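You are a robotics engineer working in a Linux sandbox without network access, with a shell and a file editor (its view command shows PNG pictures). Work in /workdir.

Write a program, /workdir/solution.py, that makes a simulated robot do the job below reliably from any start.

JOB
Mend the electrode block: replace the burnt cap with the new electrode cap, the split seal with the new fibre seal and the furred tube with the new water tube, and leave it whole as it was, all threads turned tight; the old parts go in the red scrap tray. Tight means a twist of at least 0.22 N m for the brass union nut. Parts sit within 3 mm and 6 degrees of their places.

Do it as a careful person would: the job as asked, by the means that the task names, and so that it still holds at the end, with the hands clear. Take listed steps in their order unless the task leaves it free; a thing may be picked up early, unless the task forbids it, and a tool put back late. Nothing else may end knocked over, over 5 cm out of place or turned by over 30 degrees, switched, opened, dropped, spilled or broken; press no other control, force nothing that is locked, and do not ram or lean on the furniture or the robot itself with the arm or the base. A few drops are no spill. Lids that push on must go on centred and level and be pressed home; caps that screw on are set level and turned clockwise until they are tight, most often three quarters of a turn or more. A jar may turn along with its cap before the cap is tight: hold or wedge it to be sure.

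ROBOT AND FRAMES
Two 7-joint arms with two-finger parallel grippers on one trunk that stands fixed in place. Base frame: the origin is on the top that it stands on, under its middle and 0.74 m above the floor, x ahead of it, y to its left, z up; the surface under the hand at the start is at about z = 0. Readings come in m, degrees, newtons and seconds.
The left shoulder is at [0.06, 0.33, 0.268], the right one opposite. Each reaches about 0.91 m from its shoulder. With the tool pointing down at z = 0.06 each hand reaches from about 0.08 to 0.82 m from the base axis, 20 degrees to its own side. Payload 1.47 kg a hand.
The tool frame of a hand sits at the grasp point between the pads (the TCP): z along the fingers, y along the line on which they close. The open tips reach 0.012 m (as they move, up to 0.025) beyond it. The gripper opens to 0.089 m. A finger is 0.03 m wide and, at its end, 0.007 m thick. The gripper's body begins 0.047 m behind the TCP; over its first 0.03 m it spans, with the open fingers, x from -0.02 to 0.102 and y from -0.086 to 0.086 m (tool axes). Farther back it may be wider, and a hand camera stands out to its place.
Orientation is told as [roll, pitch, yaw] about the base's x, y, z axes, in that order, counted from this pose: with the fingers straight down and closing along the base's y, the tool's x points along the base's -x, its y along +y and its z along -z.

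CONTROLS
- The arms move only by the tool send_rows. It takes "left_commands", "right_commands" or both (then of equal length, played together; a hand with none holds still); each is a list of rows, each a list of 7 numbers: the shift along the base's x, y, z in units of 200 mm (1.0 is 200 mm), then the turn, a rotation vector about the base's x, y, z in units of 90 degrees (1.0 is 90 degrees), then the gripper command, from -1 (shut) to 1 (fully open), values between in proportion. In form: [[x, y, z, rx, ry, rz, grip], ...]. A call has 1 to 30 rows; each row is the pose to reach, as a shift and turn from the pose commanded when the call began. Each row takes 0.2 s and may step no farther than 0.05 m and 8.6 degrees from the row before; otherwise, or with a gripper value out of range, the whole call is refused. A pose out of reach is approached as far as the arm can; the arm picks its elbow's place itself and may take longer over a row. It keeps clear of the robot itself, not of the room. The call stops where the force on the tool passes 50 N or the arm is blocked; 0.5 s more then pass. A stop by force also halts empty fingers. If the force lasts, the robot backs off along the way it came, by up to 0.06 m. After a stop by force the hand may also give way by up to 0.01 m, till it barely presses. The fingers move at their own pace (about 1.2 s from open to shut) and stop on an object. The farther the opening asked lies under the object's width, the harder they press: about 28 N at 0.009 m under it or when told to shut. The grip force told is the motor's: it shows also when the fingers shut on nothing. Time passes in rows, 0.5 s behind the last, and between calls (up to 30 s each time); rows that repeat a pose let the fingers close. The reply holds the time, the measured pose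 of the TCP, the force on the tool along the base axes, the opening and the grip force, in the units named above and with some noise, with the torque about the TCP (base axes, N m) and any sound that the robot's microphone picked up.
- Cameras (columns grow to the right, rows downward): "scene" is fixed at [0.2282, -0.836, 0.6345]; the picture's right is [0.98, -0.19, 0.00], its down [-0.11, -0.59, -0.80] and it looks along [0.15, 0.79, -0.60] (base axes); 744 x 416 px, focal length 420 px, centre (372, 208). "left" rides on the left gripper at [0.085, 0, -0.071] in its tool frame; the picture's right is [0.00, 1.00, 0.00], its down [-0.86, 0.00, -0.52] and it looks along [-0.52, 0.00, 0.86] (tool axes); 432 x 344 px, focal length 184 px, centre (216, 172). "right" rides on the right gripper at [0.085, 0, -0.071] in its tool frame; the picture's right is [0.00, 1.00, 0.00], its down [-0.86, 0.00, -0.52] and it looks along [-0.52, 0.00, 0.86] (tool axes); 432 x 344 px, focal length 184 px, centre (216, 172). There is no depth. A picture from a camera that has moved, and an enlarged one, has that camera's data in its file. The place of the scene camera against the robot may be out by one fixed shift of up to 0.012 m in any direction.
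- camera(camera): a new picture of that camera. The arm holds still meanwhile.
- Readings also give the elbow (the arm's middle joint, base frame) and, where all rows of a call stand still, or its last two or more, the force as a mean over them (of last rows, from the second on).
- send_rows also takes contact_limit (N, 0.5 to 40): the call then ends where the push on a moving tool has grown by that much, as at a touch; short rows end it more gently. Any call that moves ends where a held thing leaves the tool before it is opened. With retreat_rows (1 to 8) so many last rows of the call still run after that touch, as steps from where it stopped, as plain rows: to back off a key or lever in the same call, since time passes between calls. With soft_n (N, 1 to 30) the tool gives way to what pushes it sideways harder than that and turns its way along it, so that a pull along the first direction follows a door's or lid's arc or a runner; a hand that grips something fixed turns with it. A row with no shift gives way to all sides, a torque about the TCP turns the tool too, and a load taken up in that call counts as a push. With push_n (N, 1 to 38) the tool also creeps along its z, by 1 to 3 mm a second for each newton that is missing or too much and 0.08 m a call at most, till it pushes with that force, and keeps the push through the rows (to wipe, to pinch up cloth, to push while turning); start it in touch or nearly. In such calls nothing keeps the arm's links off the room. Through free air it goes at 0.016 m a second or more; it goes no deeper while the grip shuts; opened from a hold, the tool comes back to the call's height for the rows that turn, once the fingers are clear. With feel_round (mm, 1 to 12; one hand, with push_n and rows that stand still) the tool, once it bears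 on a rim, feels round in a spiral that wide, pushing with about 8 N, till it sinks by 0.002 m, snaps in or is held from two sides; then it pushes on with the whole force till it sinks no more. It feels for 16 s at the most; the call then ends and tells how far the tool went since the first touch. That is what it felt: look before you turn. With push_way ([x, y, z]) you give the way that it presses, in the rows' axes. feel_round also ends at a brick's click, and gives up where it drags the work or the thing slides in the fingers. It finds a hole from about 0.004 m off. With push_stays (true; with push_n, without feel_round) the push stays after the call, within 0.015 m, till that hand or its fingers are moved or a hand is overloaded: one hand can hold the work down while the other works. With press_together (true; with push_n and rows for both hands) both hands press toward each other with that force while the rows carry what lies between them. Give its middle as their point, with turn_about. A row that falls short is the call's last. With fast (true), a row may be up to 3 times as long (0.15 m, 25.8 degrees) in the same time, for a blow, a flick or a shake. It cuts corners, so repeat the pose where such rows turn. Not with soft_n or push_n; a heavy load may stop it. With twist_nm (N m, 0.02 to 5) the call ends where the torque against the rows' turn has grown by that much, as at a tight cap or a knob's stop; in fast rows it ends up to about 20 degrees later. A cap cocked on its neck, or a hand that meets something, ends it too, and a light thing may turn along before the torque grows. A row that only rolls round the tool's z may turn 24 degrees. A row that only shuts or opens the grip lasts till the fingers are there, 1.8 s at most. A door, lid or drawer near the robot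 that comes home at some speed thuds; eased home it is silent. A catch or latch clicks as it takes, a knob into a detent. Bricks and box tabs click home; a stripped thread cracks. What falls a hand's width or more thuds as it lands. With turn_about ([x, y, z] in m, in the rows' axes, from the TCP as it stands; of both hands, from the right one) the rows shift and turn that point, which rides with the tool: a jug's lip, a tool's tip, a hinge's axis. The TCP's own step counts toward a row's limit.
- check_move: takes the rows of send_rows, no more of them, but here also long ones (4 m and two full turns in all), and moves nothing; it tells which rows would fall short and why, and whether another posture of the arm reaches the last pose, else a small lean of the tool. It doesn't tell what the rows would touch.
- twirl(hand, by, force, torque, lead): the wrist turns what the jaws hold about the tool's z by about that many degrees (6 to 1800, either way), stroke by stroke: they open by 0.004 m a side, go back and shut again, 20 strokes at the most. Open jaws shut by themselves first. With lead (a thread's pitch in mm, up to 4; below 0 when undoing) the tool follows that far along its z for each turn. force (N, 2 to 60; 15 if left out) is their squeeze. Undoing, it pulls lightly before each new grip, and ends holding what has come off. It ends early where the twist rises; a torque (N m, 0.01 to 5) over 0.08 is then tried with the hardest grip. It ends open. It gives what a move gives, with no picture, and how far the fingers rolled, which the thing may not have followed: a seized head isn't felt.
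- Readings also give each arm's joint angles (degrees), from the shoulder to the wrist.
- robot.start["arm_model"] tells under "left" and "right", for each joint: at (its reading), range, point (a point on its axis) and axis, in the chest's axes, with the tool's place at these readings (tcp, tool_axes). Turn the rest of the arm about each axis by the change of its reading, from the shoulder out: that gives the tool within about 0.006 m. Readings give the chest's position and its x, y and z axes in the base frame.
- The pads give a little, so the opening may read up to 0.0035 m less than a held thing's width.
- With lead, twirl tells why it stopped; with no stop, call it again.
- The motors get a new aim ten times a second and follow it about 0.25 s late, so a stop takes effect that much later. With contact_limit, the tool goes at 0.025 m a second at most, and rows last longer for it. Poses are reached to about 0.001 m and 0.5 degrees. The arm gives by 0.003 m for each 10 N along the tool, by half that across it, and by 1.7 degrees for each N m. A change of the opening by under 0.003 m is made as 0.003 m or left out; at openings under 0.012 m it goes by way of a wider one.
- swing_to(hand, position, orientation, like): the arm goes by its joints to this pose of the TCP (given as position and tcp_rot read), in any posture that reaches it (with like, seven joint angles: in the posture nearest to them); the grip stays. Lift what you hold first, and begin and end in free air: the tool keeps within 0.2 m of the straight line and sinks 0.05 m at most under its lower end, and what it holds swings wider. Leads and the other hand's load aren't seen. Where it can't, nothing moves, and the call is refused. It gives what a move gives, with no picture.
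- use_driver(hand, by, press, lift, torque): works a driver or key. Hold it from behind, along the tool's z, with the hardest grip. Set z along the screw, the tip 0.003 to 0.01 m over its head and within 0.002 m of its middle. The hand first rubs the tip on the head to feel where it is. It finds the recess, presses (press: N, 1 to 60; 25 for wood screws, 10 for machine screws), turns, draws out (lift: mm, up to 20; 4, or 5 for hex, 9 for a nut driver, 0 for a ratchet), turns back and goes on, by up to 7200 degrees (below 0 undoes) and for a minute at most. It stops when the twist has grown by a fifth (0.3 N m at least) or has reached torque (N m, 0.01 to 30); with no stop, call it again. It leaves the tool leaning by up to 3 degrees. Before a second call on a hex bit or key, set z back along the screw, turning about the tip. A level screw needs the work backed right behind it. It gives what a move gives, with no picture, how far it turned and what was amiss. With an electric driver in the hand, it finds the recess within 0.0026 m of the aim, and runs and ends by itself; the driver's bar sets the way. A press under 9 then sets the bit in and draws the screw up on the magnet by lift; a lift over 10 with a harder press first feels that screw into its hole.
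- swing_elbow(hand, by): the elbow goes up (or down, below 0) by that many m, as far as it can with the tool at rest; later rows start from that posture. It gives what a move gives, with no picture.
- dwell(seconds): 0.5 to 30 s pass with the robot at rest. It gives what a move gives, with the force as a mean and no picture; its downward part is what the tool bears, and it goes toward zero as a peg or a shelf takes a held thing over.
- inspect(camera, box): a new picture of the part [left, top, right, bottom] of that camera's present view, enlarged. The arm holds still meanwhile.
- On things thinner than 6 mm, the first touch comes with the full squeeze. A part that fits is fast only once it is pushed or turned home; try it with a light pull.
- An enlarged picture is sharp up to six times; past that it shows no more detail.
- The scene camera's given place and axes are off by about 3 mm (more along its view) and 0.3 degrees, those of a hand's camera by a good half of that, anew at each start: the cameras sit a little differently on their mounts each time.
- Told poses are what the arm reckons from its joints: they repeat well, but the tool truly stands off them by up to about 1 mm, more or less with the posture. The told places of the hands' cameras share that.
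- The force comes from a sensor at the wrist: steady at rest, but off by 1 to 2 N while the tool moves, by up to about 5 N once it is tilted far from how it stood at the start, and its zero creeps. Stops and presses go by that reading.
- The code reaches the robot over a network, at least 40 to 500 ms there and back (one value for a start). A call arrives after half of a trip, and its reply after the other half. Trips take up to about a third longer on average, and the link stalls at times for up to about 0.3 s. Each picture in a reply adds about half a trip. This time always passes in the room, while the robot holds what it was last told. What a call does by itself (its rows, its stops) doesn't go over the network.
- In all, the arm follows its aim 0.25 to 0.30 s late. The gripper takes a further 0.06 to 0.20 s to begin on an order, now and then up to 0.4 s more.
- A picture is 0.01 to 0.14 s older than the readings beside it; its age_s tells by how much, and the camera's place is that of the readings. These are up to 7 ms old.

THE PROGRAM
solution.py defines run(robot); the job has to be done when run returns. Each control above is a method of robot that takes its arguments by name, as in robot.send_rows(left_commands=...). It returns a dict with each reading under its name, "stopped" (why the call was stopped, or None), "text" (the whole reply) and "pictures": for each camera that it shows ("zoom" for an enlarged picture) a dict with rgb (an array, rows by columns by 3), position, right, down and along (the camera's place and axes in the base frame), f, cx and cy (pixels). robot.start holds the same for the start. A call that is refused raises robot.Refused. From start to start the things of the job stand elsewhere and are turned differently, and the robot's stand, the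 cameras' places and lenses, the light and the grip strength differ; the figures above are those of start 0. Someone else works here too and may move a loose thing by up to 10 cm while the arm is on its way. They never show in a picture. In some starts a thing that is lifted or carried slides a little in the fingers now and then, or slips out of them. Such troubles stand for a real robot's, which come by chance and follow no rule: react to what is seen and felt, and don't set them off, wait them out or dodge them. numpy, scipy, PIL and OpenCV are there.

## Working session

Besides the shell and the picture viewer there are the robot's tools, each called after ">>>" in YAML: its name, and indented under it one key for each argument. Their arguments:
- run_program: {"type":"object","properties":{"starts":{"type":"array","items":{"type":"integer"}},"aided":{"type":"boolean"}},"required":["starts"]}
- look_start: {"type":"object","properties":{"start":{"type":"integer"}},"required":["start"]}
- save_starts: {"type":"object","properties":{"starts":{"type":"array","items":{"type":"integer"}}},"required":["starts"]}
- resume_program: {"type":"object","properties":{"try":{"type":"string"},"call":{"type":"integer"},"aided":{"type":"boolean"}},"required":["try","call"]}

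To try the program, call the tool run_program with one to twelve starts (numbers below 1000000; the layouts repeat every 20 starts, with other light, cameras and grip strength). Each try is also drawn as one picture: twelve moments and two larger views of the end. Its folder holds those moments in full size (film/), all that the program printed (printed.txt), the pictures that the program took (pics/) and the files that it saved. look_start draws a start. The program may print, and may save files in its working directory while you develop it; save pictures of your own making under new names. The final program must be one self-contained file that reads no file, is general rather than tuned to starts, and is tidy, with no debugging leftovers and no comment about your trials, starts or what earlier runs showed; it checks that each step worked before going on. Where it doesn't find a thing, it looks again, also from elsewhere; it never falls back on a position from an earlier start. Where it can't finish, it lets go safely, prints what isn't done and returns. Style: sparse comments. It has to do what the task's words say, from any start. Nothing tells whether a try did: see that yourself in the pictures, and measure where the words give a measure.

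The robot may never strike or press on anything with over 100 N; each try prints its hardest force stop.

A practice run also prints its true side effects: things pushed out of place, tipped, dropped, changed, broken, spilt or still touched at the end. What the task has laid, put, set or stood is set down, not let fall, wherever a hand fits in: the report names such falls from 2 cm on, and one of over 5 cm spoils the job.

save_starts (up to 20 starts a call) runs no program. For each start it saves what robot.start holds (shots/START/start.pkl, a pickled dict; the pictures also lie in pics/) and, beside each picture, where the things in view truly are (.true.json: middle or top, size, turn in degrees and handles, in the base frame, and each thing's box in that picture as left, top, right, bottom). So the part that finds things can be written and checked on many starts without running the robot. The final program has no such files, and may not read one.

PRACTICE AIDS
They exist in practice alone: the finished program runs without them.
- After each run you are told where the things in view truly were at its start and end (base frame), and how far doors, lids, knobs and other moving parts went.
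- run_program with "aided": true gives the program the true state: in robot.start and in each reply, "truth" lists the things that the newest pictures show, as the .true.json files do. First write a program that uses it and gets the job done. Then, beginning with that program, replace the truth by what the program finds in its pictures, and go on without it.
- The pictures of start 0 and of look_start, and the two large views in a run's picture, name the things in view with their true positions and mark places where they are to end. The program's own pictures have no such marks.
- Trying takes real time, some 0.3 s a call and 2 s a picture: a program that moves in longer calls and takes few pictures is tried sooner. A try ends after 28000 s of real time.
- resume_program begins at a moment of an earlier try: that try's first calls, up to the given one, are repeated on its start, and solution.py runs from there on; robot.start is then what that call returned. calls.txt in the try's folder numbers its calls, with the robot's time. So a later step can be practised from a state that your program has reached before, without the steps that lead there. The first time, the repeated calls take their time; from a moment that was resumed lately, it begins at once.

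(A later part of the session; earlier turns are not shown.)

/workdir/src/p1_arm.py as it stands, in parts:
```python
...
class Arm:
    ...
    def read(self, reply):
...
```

View /workdir/tmp/a.png

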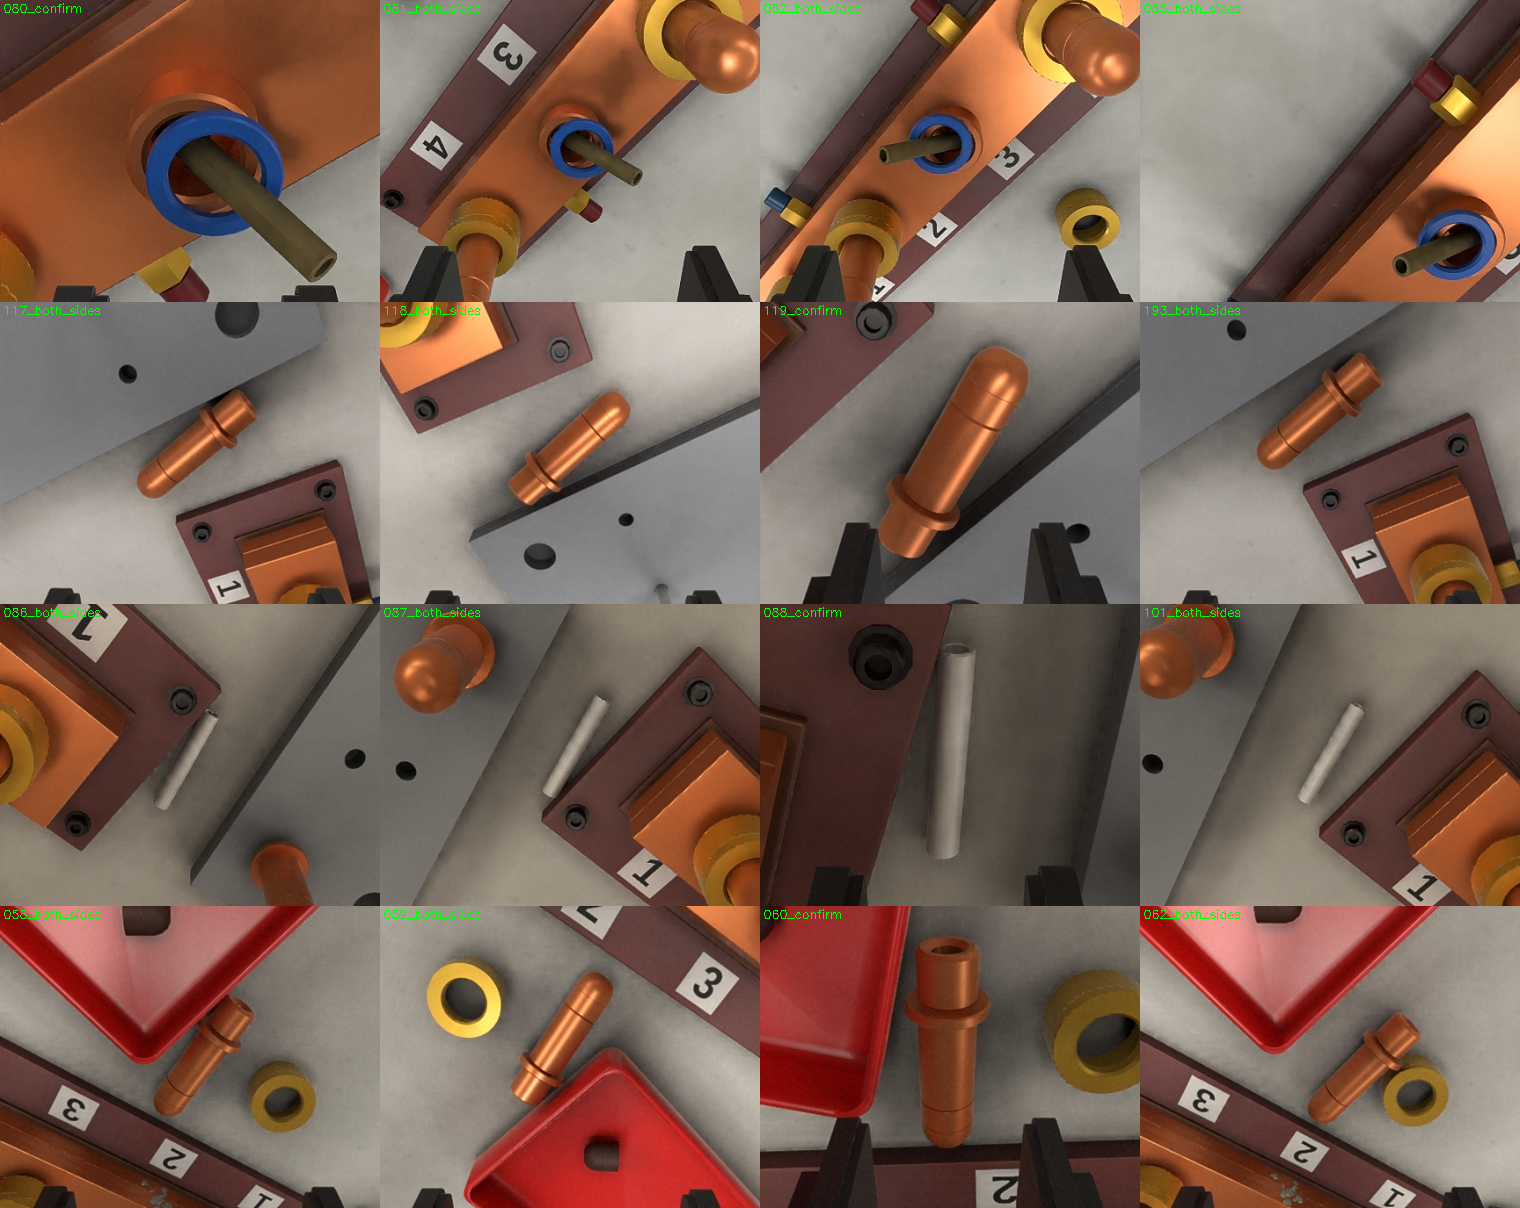

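```bash
cd /workdir && grep 'red \|bench\|SLIP' runs/060_start10/log.txt | cut -c1-200; grep 'take furred' runs/060_start10/log.txt | cut -c1-120; cat > tmp/t31.py <<'E'
import re,glob,collections
c=collections.Counter(); n=0
for f in sorted(glob.glob('runs/0*/printed.txt')):
    t=open(f).read()
    if 'own drop' in t or int(f.split('/')[1][:3])<30: continue
    s=int(f.split('start')[1].split('/')[0])
    if s<26: continue
    n+=1
    for m in re.finditer(r'SLIP (\D+) \[([^\]]*)\]',t): print(f.split('/')[1], m[1], m[2]); c[m[1]]+=1
print(n,c)
E
python tmp/t31.py
```

```text
[32s c15 p5] bench [399.24 155.93   0.  ] [494.77 446.82  18.  ] [396.44 355.55  18.  ] [ 367.74 -223.8    32.  ]
[62s c34 p12] red 1.0 [ 375.9  -189.74    4.  ]
[112s c65 p21] SLIP new cap [400.15 154.16 151.76] 0.0 22.4
[262s c137 p39] NOTE lowered new cap True [ 0.1  -0.3   3.51]
[305s c154 p42] NOTE lowered new cap False [ 0.6   0.16 18.57]
[327s c162 p42] NOTE lowered new cap True [0.08 0.62 3.21]
[353s c176 p45] send_rows ['stopped in row 6 (left hand): the held thing left the tool; the commanded pose is now the measured one']
[355s c177 p45] SLIP new cap [285.38 153.02 150.84] 0.0 22.6
[540s c270 p60] SLIP shank [421.36 149.2  152.22] 0.0 21.8
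[775s c378 p82] SLIP split seal [ 318.44 -242.12  195.28] 0.0 21.9
[811s c399 p89] red 1.0 [ 383.83 -244.1     4.  ]
[847s c417 p92] SLIP seal [366.92 386.07 152.8 ] 0.0 22.3
[884s c437 p97] worn? furred tube 0.0 0.8235294117647058
[906s c452 p100] SLIP shank [399.7   84.86 152.28] 0.0 23.0
[1125s c556 p118] SLIP nut [282.01  12.14  47.9 ] 0.0 23.2
[1259s c622 p131] SLIP shank [440.99 182.93 151.53] 0.0 20.7
[1399s c685 p144] worn? furred tube 0.646551724137931 0.008620689655172414
[1400s c687 p145]    colour furred tube 0.94
[1408s c692 p145] grip furred tube 0.008 27.5 [0. 0. 1.] [-34.64   0.     0.  ]
[1417s c697 p145] SLIP furred tube [ 354.98 -189.98  155.28] 0.0 22.6
[1425s c705 p149] recognise furred tube [ 355.06 -189.92    8.  ] (array([ 412.23, -190.37,    6.86]), array([-0.45,  0.88,  0.15]), np.float64(0.7346572645027426))
[1434s c707 p150]    colour furred tube 0.82
[1434s c707 p150] NOTE take furred tube [ 402. -170.   11.] [-0.44  0.89  0.15] [-59.   0.   0.]
[1446s c711 p150] NOTE rake furred tube [ 402.13 -170.39   18.69] [-0.98 -0.17  0.  ] [0.91 0.42 0.  ] [ 394.9 -169.3   11.6] [0.8 0.9 0.4]
[1453s c715 p150] NOTE rake furred tube [ 402.13 -170.39   18.69] [-0.98 -0.17  0.  ] [0.91 0.42 0.  ] [ 400.2 -166.5   11.6] [0.1 1.  3.3]
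[1460s c719 p150] NOTE rake furred tube [ 402.13 -170.39   18.69] [-0.98 -0.17  0.  ] [0.91 0.42 0.  ] [ 410.6 -161.9   11.3] [-1.   0.6  4. ]
[1472s c726 p153] recognise furred tube [ 402.13 -170.39    8.  ] (array([ 427.05, -195.18,    7.45]), array([-0.41,  0.91, -0.02]), np.float64(0.8913755776912351))
[1475s c728 p154]    colour furred tube 0.74
[1475s c728 p154] NOTE take furred tube [ 416. -172.    7.] [-0.41  0.91 -0.02] [114.   0.   0.]
[1487s c732 p154] NOTE rake furred tube [ 416.17 -171.95   11.46] [-0.98 -0.17  0.  ] [0.91 0.42 0.  ] [ 408.7 -171.5   11.2] [-0.3 -0.2  3.6]
[1494s c736 p154] NOTE rake furred tube [ 416.17 -171.95   11.46] [-0.98 -0.17  0.  ] [0.91 0.42 0.  ] [ 413.7 -167.6   11. ] [-1.1  0.2  3.9]
[1501s c740 p154] NOTE rake furred tube [ 416.17 -171.95   11.46] [-0.98 -0.17  0.  ] [0.91 0.42 0.  ] [ 425.2 -163.7    4. ] [-0.5  0.1  3.5]
[1513s c747 p157] recognise furred tube [ 416.17 -171.95    8.  ] (array([ 446.34, -185.6 ,    8.16]), array([-0.09,  1.  ,  0.01]), np.float64(0.9760328732789318))
[1518s c749 p158]    colour furred tube 0.65
[1518s c749 p158] NOTE take furred tube [ 444. -161.    8.] [-0.09  1.    0.01] [94.  0.  0.]
[1530s c753 p158] NOTE rake furred tube [ 443.98 -160.88   12.52] [-1.   -0.09  0.  ] [1.   0.09 0.  ] [ 437.7 -161.2   11.1] [-0.8  0.9  3.4]
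[1537s c757 p158] NOTE rake furred tube [ 443.98 -160.88   12.52] [-1.   -0.09  0.  ] [1.   0.09 0.  ] [ 442.9 -160.8   11.2] [-1.1  0.7  3.7]
[1544s c761 p158] NOTE rake furred tube [ 443.98 -160.88   12.52] [-1.   -0.09  0.  ] [1.   0.09 0.  ] [ 454.8 -159.1    3.8] [-1.7  1.1  3.8]
[1556s c768 p161] recognise furred tube [ 443.98 -160.88    8.  ] (array([ 472.  , -185.04,    7.82]), array([0.01, 1.  , 0.  ]), np.float64(0.890328860100899))
[1564s c770 p162]    colour furred tube 0.66
[1564s c770 p162] NOTE take furred tube [ 472. -159.    8.] [0.01 1.   0.  ] [-92.   0.   0.]
[1577s c774 p162] NOTE rake furred tube [ 472.4  -158.91   11.92] [-1.  0.  0.] [-1.  0.  0.] [ 453.1 -159.2   11.2] [0.8 1.3 1.4]
[1584s c778 p162] NOTE rake furred tube [ 472.4  -158.91   11.92] [-1.  0.  0.] [-1.  0.  0.] [ 447.1 -158.2   11.1] [0.7 1.1 2.3]
[1591s c782 p162] NOTE rake furred tube [ 472.4  -158.91   11.92] [-1.  0.  0.] [-1.  0.  0.] [ 435.1 -158.5   11.1] [0.8 1.6 2.2]
[1600s c789 p165] recognise furred tube [ 472.4  -158.91    8.  ] (array([ 450.69, -184.37,    8.24]), array([0.01, 1.  , 0.01]), np.float64(0.9797109689742703))
[1608s c791 p166]    colour furred tube 0.83
[1608s c791 p166] NOTE take furred tube [ 451. -158.    9.] [0.01 1.   0.01] [-91.   0.   0.]
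[1614s c794 p166] grip furred tube 0.0072 27.9 [0.01 1.   0.01] [-91.28   0.     0.  ]
[1623s c799 p167] NOTE lowered furred tube True [-0.34 -0.64 21.92]
[1623s c799 p167] lower furred tube True [-0.34 -0.64 21.92]
[1623s c800 p168] red 1.0 [ 430.05 -169.56    4.  ]
[1633s c804 p169] NOTE lowered furred tube True [0.25 0.09 4.12]
[1633s c804 p169] lower furred tube True [0.25 0.09 4.12]
[1633s c805 p170] red 1.0 [ 434.21 -229.74    4.  ]
[1657s c819 p171] SLIP tube [434.76 244.83 152.16] 0.0 22.3
[1434s c707 p150] NOTE take furred tube [ 402. -170.   11.] [-0.44  0.89  0.15] [-59.   0.   0.]
[1475s c728 p154] NOTE take furred tube [ 416. -172.    7.] [-0.41  0.91 -0.02] [114.   0.   0.]
[1518s c749 p158] NOTE take furred tube [ 444. -161.    8.] [-0.09  1.    0.01] [94.  0.  0.]
[1564s c770 p162] NOTE take furred tube [ 472. -159.    8.] [0.01 1.   0.  ] [-92.   0.   0.]
[1608s c791 p166] NOTE take furred tube [ 451. -158.    9.] [0.01 1.   0.01] [-91.   0.   0.]
030_start28 shank 517.2  330.36 110.93
031_start32 new cap 172.75 136.26 153.43
031_start32 new cap 164.24  86.29 163.32
031_start34 new cap 223.98  98.34 119.15
031_start35 burnt cap  332.22 -484.59  190.58
031_start35 burnt cap  176.89 -422.94   31.63
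033_start32 nut 222.27 -34.88  19.84
033_start32 nut 222.05 -32.32  91.11
033_start39 shank 502.14 163.64  99.98
033_start39 shank 501.63 164.55  99.92
033_start39 nut 281.88 -83.29  23.1 
040_start44 shank 354.45 -78.02 151.25
040_start44 tube 417.92 222.16 153.07
040_start46 burnt cap 363.4  145.65 157.26
042_start48 nut 331.47  79.89 151.02
042_start48 shank 515.32 263.24 152.31
042_start51 tube 349.04 -85.22 139.93
059_start61 burnt cap 399.32 155.28 126.15
059_start68 split seal  271.97 -153.93  194.53
059_start68 seal 399.47 329.93 153.83
45 Counter({'shank': 5, 'burnt cap': 4, 'nut': 4, 'new cap': 3, 'tube': 2, 'split seal': 1, 'seal': 1})
```

```bash
cd /workdir && cat build.sh && wc -l src/*.py
```

```text
#!/bin/sh
# build.sh [dev]: joins the parts into solution.py
cd /workdir
if [ "$1" = dev ]; then cat src/p1_arm.py src/p2_fit.py src/p2_shapes.py src/p3_find.py src/p4_work.py src/p5_job.py $2 src/dev_hook.py > solution.py
else cat src/p1_arm.py src/p2_fit.py src/p2_shapes.py src/p3_find.py src/p4_work.py src/p5_job.py | grep -v '# dev$' > solution.py; fi
python -m pyflakes solution.py 2>/dev/null || python -m py_compile solution.py
  148 src/aided_job.py
   91 src/dev_base.py
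   48 src/dev_hook.py
    9 src/dev_resume.py
  338 src/p1_arm.py
  243 src/p2_fit.py
   27 src/p2_shapes.py
  274 src/p3_find.py
  433 src/p4_work.py
  245 src/p5_job.py
 1856 total
```

```bash
cd /workdir && cat src/p3_find.py
```

```text
class Colour(namedtuple("Colour", "hue spread saturation value")):
    """A range of colours, with the table taken as white."""

    def __call__(self, hsv):
        hue, saturation, value = np.moveaxis(hsv, -1, 0)
        return ((np.abs(wrap(hue - self.hue)) <= self.spread) & (self.saturation[0] <= saturation)
                & (saturation <= self.saturation[1]) & (self.value[0] <= value) & (value <= self.value[1]))


COPPER = Colour(20, 8, (0.36, 1), (0.45, 9))
BRASS = Colour(39, 8, (0.55, 1), (0.35, 9))
RED = Colour(0, 9, (0.5, 1), (0.4, 9))
SHADED_RED = RED._replace(value=(0.12, 9))
BLUE = Colour(220, 15, (0.3, 1), (0.25, 9))
BURNT = Colour(15, 25, (0.12, 0.6), (0.05, 0.6))
BROWN = Colour(15, 11, (0.24, 0.62), (0.22, 0.78))
OLIVE = Colour(40, 13, (0.28, 0.68), (0.15, 0.78))
STEEL = Colour(0, 180, (0, 0.22), (0.3, 9))

SOCKET_PITCH, HOLE_PITCH = 0.07, 0.06
BOARD_TOP, BAR_TOP, HOLE_FLOOR, TRAY_RIM, TRAY_FLOOR = 0.018, 0.026, 0.006, 0.036, 0.004
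TRAY_SIZE = 0.162, 0.122


def rows_of_four(points, pitch, slack):
    """Evenly spaced rows among the points, each from left to right."""
    for a, b in combinations(sorted(points, key=lambda p: -p[1]), 2):
        if abs(apart(a, b) - 3 * pitch) < 1.5 * slack:
            row = np.array([min(points, key=lambda p: apart(p, a + (b - a) * t)) for t in np.arange(4) / 3])
            even = row.mean(axis=0) + np.outer(np.arange(4) - 1.5, unit(b - a)) * pitch
            if np.abs(row - even).max() < slack:
                yield even


def find_sockets(view):
    nuts = [b.middle for b in view.blobs(BRASS(view.hsv), 0.069) if 0.026 < b.length < 0.07 and b.width > 0.012]
    for row in rows_of_four(nuts, SOCKET_PITCH, 0.01):
        if np.sum(COPPER(view.sample(view.hsv, view.project(row + UP * 0.03)[None]))) >= 3:
            yield row * [1, 1, 0]


def shade(view):
    """The brightness of each pixel against that of its surroundings."""
    grey = view.tones[..., 0]
    return grey / (cv2.medianBlur(grey.astype(np.uint8), 31) + 1.0)


def find_board(view):
    """The parts board's row of big holes, and its small holes with the least empty one first."""
    shades = shade(view)
    holes = [b.middle for b in view.blobs((shades < 0.66) & (view.hsv[..., 1] < 0.35), BOARD_TOP)
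             if 0.015 < b.width and b.length < 0.028]
    darkest = ndimage.minimum_filter(shades, 3)
    for row in rows_of_four(holes, HOLE_PITCH, 0.004):
        inward = np.cross(UP, row[1] - row[0])
        sides = [(view.sample(darkest, view.project(small)[None])[0], small) for small in (row + inward, row - inward)]
        dark, small = min(sides, key=lambda side: np.sort(side[0])[1])
        if np.sort(dark)[1] < 0.8 and view.shows(small).all():
            yield row, small[np.argsort(-dark)]


def find_tray(view):
    red = cv2.morphologyEx(RED(view.hsv).astype(np.uint8), cv2.MORPH_CLOSE, np.ones((3, 3)))
    for blob in view.blobs(red, TRAY_RIM - 0.004):
        if -0.012 < blob.length - TRAY_SIZE[0] < 0.035 and -0.012 < blob.width - TRAY_SIZE[1] < 0.035:
            yield blob


class Part:
    """Origin is the middle of its lower end, places are where it may stand, missed the ways in which a grip failed."""

    def __init__(self, name, kind, colour, places=(), worn=False):
        self.name, self.kind, self.colour, self.places, self.worn = name, kind, colour, list(places), worn
        self.shape, self.width = kind.shape, kind.width
        self.origin, self.axis, self.fallen, self.missed = None, UP, False, []

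    def middle(self):
        return self.origin + self.axis * self.shape.high / 2

    def top(self):
        return self.middle()[2] + self.shape.depth(-self.axis)

    def hold(self):
        """The point of its axis by which it is taken."""
        return self.origin + self.axis * self.kind.grip if self.axis[2] > 0.8 else self.middle()

    def follow(self, arm):
        self.origin, self.axis = arm.p + arm.R @ arm.grasp[0], arm.R @ arm.grasp[1]

    def solid(self):
        return self.middle(), bearing(self.axis), np.hypot(*self.axis[:2]) * self.shape.high / 2, 0, self.shape.radius, self.top()


class Bench:
    """What stands on the table, as rounded boxes: middle, heading, half length, half width, rounding and top."""

    def __init__(self, sockets, holes, small_holes, tray):
        self.sockets, self.holes, self.small_holes, self.tray = sockets, holes, small_holes, tray
        self.inward = unit(small_holes.mean(axis=0) - holes.mean(axis=0))
        self.loose, self.open, self.measured = set(), None, set()

    def correct(self, index, place):
        """Takes in the measured place of a socket; those not yet measured move into line with it."""
        self.sockets[index] = place
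        self.measured.add(index)
        first, last = min(self.measured), max(self.measured)
        if first < last:
            step = unit((self.sockets[last] - self.sockets[first]) * [1, 1, 0]) * SOCKET_PITCH
            for other in {0, 1, 2, 3} - self.measured:
                self.sockets[other] = place + step * (other - index)

    def behind(self, along, back):
        """A point counted from the middle of the block."""
        row = unit(self.sockets[0] - self.sockets[3])
        return self.sockets.mean(axis=0) + row * along + np.cross(row, UP) * back

    def floors(self):
        row, inward = bearing(self.sockets[0] - self.sockets[3]), bearing(self.inward)
        return [(self.behind(0, -0.008), row, 0.163, 0.054, 0, 0.012), (self.behind(0, 0), row, 0.137, 0.03, 0, 0.046),
                (self.holes.mean(axis=0) + 0.09 * self.inward, inward, 0.125, 0.12, 0, BOARD_TOP),
                (self.tray.middle, self.tray.heading, TRAY_SIZE[0] / 2, TRAY_SIZE[1] / 2, 0, TRAY_FLOOR),
                *((hole + 0.18 * self.inward, inward, 0.018, 0.006, 0.003, BAR_TOP) for hole in self.holes),
                *((socket, 0, 0, 0, 0.015, SEAL.seat) for socket in self.sockets)]

    def walls(self):
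        sides = [(self.tray.heading + 90 * k, TRAY_SIZE[k % 2] / 2, TRAY_SIZE[1 - k % 2] / 2) for k in range(4)]
        return [(self.tray.middle + heading(along) * out, along + 90, half, 0, 0.003, TRAY_RIM) for along, out, half in sides]

    def obstacles(self):
        solids = [(self.behind(along, 0.044), 0, 0.008, 0, 0.008, 0.038) for along in (-0.06, 0.06)]
        solids += [(np.zeros(3), 0, 0, 0, 0.03, 1.0), (np.zeros(3), 0, 0, 0, 0.06, 0.05)]
        solids += [(socket, 0, 0, 0, *size) for index, socket in enumerate(self.sockets) if index != self.open
                   for size in ((0.019, 0.076), (0.01, 0.128))]
        return solids + self.walls() + [part.solid() for part in self.loose]

    @staticmethod
    def aside(points, solid):
        middle, along, length, width, rounding, _ = solid
        local = np.abs((points - middle) @ np.transpose([heading(along), heading(along + 90)]))
        return np.maximum(np.linalg.norm(np.maximum(local - [length, width], 0), axis=-1) - rounding, 0)

    def level(self, points):
        """The height of what a thing would rest on here."""
        return np.max([floor[5] * (self.aside(points, floor) == 0) for floor in self.floors()], axis=0)

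    def distances(self, points):
        """From each point to each solid."""
        return np.stack([np.hypot(self.aside(points, solid), np.maximum(points[..., 2] - solid[5], 0))
                         for solid in self.floors() + self.obstacles()], axis=-1)

    def crowding(self, p, R, opening, limbs):
        """How close the hand and the limbs come to things, the table and the signs that lean at the back."""
        tip, side = tip_reach(opening), opening / 2
        balls = np.array([(x, y * s, z, r) for s in (-1, 1) for x, y, z, r in (
            (-0.01, side + 0.004, tip - 0.005, 0.005), (0.01, side + 0.004, tip - 0.005, 0.005),
            (0, side + 0.008, tip - 0.028, 0.012), (0, side + 0.016, -0.025, 0.018), (0, side + 0.02, -0.06, 0.024),
            (0, 0.02, -0.095, 0.04), (0.08, 0.006, -0.071, 0.025), (0, 0, -0.16, 0.05), (0, 0, -0.25, 0.055))])
        middles, sizes = np.hsplit(np.vstack([np.c_[p + balls[:, :3] @ R.T, balls[:, 3]], *limbs]), [3])
        back = max(self.sockets[:, 0].max() + 0.11, p[0] + 0.035) + 0.4 * middles[:, 2] - middles[:, 0]
        room = np.c_[self.distances(middles), back, middles[:, 2] + 0.017] - sizes
        return np.sum(np.maximum(0.02 - room, 0) ** 2) / 0.02 ** 2

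    def foothold(self, part, R, opening):
        """Where the fingertips go to grip the part: beside a step or a thing they move over, or else end higher."""
        aim = part.hold()
        others = [solid for solid in self.obstacles() if self.aside(aim, solid) > 0]
        if part.axis[2] < 0.8:
            aim = aim + R[:, 2] * ([-0.005, -0.005, 0.007] if part.shape.high > 0.04 else 0.007)
        span = opening / 2 + 0.007
        spread = np.array(list(product(np.linspace(-0.016, 0.016, 7), np.linspace(-span, span, 15), [0])))
        beside = np.abs(spread[:, 1]) > part.width / 2 + 0.002
        options = []
        for over in (0, 0.005, -0.005, 0.009, -0.009):
            tips = aim + unit(R[:, 0] * [1, 1, 0]) * over
            points = tips + spread @ R.T
            levels = np.max([self.level(points) * beside] + [s[5] * (self.aside(points, s) < 0.001) for s in others], axis=0)
            rise = max(0, *(levels + 0.0004 - points[:, 2]))
            options.append((rise + abs(over) / 3, over, tips + UP * rise))
        return min(options)[2]

    def fixes(self, part):
        """Whether the part stands in a socket or in a hole of the board."""
        return part.axis[2] > 0.8 and apart(part.origin, np.vstack([self.sockets, self.holes, self.small_holes])).min() < 0.006

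    def room(self, spots, solids):
        return np.min([self.aside(spots, solid) for solid in solids], axis=0)

    def free_spots(self, arms):
        """The spots with most room on the bare table within easy reach of the arms."""
        x, y = np.meshgrid(np.arange(0.15, self.sockets[:, 0].min() - 0.02, 0.012), np.arange(-0.3, 0.55, 0.012))
        spots = np.c_[x.ravel(), y.ravel(), 0 * x.ravel()]
        for arm in arms:
            spots = spots[arm.reaches(spots) & (np.abs(arm.radius(spots) - 0.45) < 0.21)]
        room = self.room(spots, self.floors() + self.obstacles())
        return spots[room >= min(0.055, 0.8 * room.max())]

    def tray_spot(self, arm):
        """A free spot in the tray, on its far side if the near one is hard to reach."""
        middle, along = at_height(self.tray.middle, TRAY_FLOOR), self.tray.heading
        spots = np.array([middle + heading(along) * a + heading(along + 90) * b
                          for a in np.linspace(-0.05, 0.05, 21) for b in np.linspace(-0.03, 0.03, 13)])
        reach = arm.radius(spots)
        return spots[np.argmax(20 * np.minimum(self.room(spots, self.obstacles()), 0.042) + reach + 4 * np.minimum(reach, NEAR))]

    def patches(self, view, part):
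        """Where something of the part's colour and size lies; with an earlier view to go by, something new."""
        mask = part.colour(view.hsv)
        if view.earlier:
            mask &= view.changed()
        elif part.colour is STEEL:
            mask &= np.abs(shade(view) - 1) > 0.15
        mask = cv2.morphologyEx(mask.astype(np.uint8), cv2.MORPH_CLOSE, np.ones((3, 3)))
        size, found = np.hypot(part.shape.high, 2 * part.shape.radius), []
        for blob in view.blobs(mask, 0.02):
            sight = np.outer(np.linspace(0.3, -0.02, 81), unit(view.eye - blob.middle)) + blob.middle
            blocked = (self.distances(sight).min(axis=1) == 0) | (sight[:, 2] < 0.004)
            spot = sight[max(np.argmax(blocked) - 2, 0)] if blocked.any() else sight[-1]
            if (0.3 * size < blob.length < 1.7 * size and view.shows(spot) and self.room(spot, self.obstacles()) > 0.002
                    and -0.03 < spot[0] < self.sockets[:, 0].max() + 0.24 and abs(spot[1]) < 0.8):
                found.append(spot)
        return found

    def recognise(self, part, views, spot):
        """The pose near the spot that best explains the views: standing, lying, upside down or hung on a cap."""
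        shape, steps = part.shape, np.arange(-3, 3.1, 0.2)
        grid = np.array([(x, y, 0, 0, 0, 0) for x in steps for y in steps])
        headings = np.arange(0, 180 if part.kind.reversible else 360, 6 if shape.high > 0.04 else 15)
        tilted = [unit(UP + 0.5 * heading(degrees)) for degrees in range(0, 360, 45)]
        axes = [UP, *([] if part.kind.reversible else [-UP]), *tilted, *map(heading, headings)]

        def sightings(middle, axis):
            ways = freedoms(0.01 * np.eye(3), 0.2 * np.eye(3), middle)
            return [Sighting(shape, view, middle - axis * shape.high / 2, axis, ways) for view in views]

        def best(middle, axis, amounts):
            pair = sightings(middle, axis)
            scores = np.mean([s.likeness(amounts, part.colour) for s in pair], axis=0)
            origin, axis = pair[0].pose(amounts[np.argmax(scores)])
            return scores.max(), origin + axis * shape.high / 2, axis
        spots = spot + 0.01 * grid[:, :3]
        free = self.room(spots, self.obstacles()) > 0.003
        levels = self.level(spots)
        found = [best(at_height(spot, z + shape.depth(axis)), axis, grid[free & (levels == z)])
                 for z in set(levels[free]) for axis in axes]
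        if part.kind is NUT:
            found += [best(socket + UP * 0.125, axis, grid / 4) for socket, axis in product(self.sockets, tilted)
                      if apart(socket, spot) < 0.04]
        random = np.random.default_rng(0)
        for spread in (0.8, 0.4, 0.2):
            found = [best(middle, axis, np.vstack([np.zeros(6), random.normal(0, spread, (900, 6)) * [0.4, 0.4, 0.5, 1, 1, 1]]))
                     for _, middle, axis in sorted(found, key=lambda f: -f[0])[:8]]
        fits = []
        for score, middle, axis in found:
            pair = sightings(middle, axis)
            with suppress(Trouble):
                amounts, quality = refine(pair, np.zeros(6), (0.0008, *BLURS))
                body = shape.body(*pair[0].pose(amounts))
                sunk = np.mean(body[:, 2] < self.level(body) - 0.003)
                afloat = min(self.distances(body).min(), body[:, 2].min()) > 0.004
                log('  hyp', round(quality, 2), round(score, 2), round(sunk, 2), afloat, pair[0].pose(amounts)[1])  # dev
                if quality > 0.3 and sunk < 0.15 and np.mean([view.share(part.colour, body) for view in views]) > 0.45:
                    fits.append(Fit(*pair[0].pose(amounts), (quality + score) / 2 - 0.1 * afloat))
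        fit = max(fits, key=lambda fit: fit.quality, default=None)
        log('recognise', part.name, spot * 1000, fit and (fit.origin * 1000, fit.axis, fit.quality))  # dev
        if fit and fit.quality > 0.73:
            return self.stood(shape, fit) if abs(fit.axis[2]) > 0.99 else fit

    def stood(self, shape, fit):
        """Sets a nearly upright fit straight, and down onto a surface that it is just above."""
        axis = UP * np.sign(fit.axis[2])
        gaps = fit.origin[2] + min(axis[2], 0) * shape.high - self.level(shape.body(fit.origin, axis))
        return fit._replace(origin=fit.origin - UP * np.max(gaps[gaps < 0.003], initial=0), axis=axis)
```

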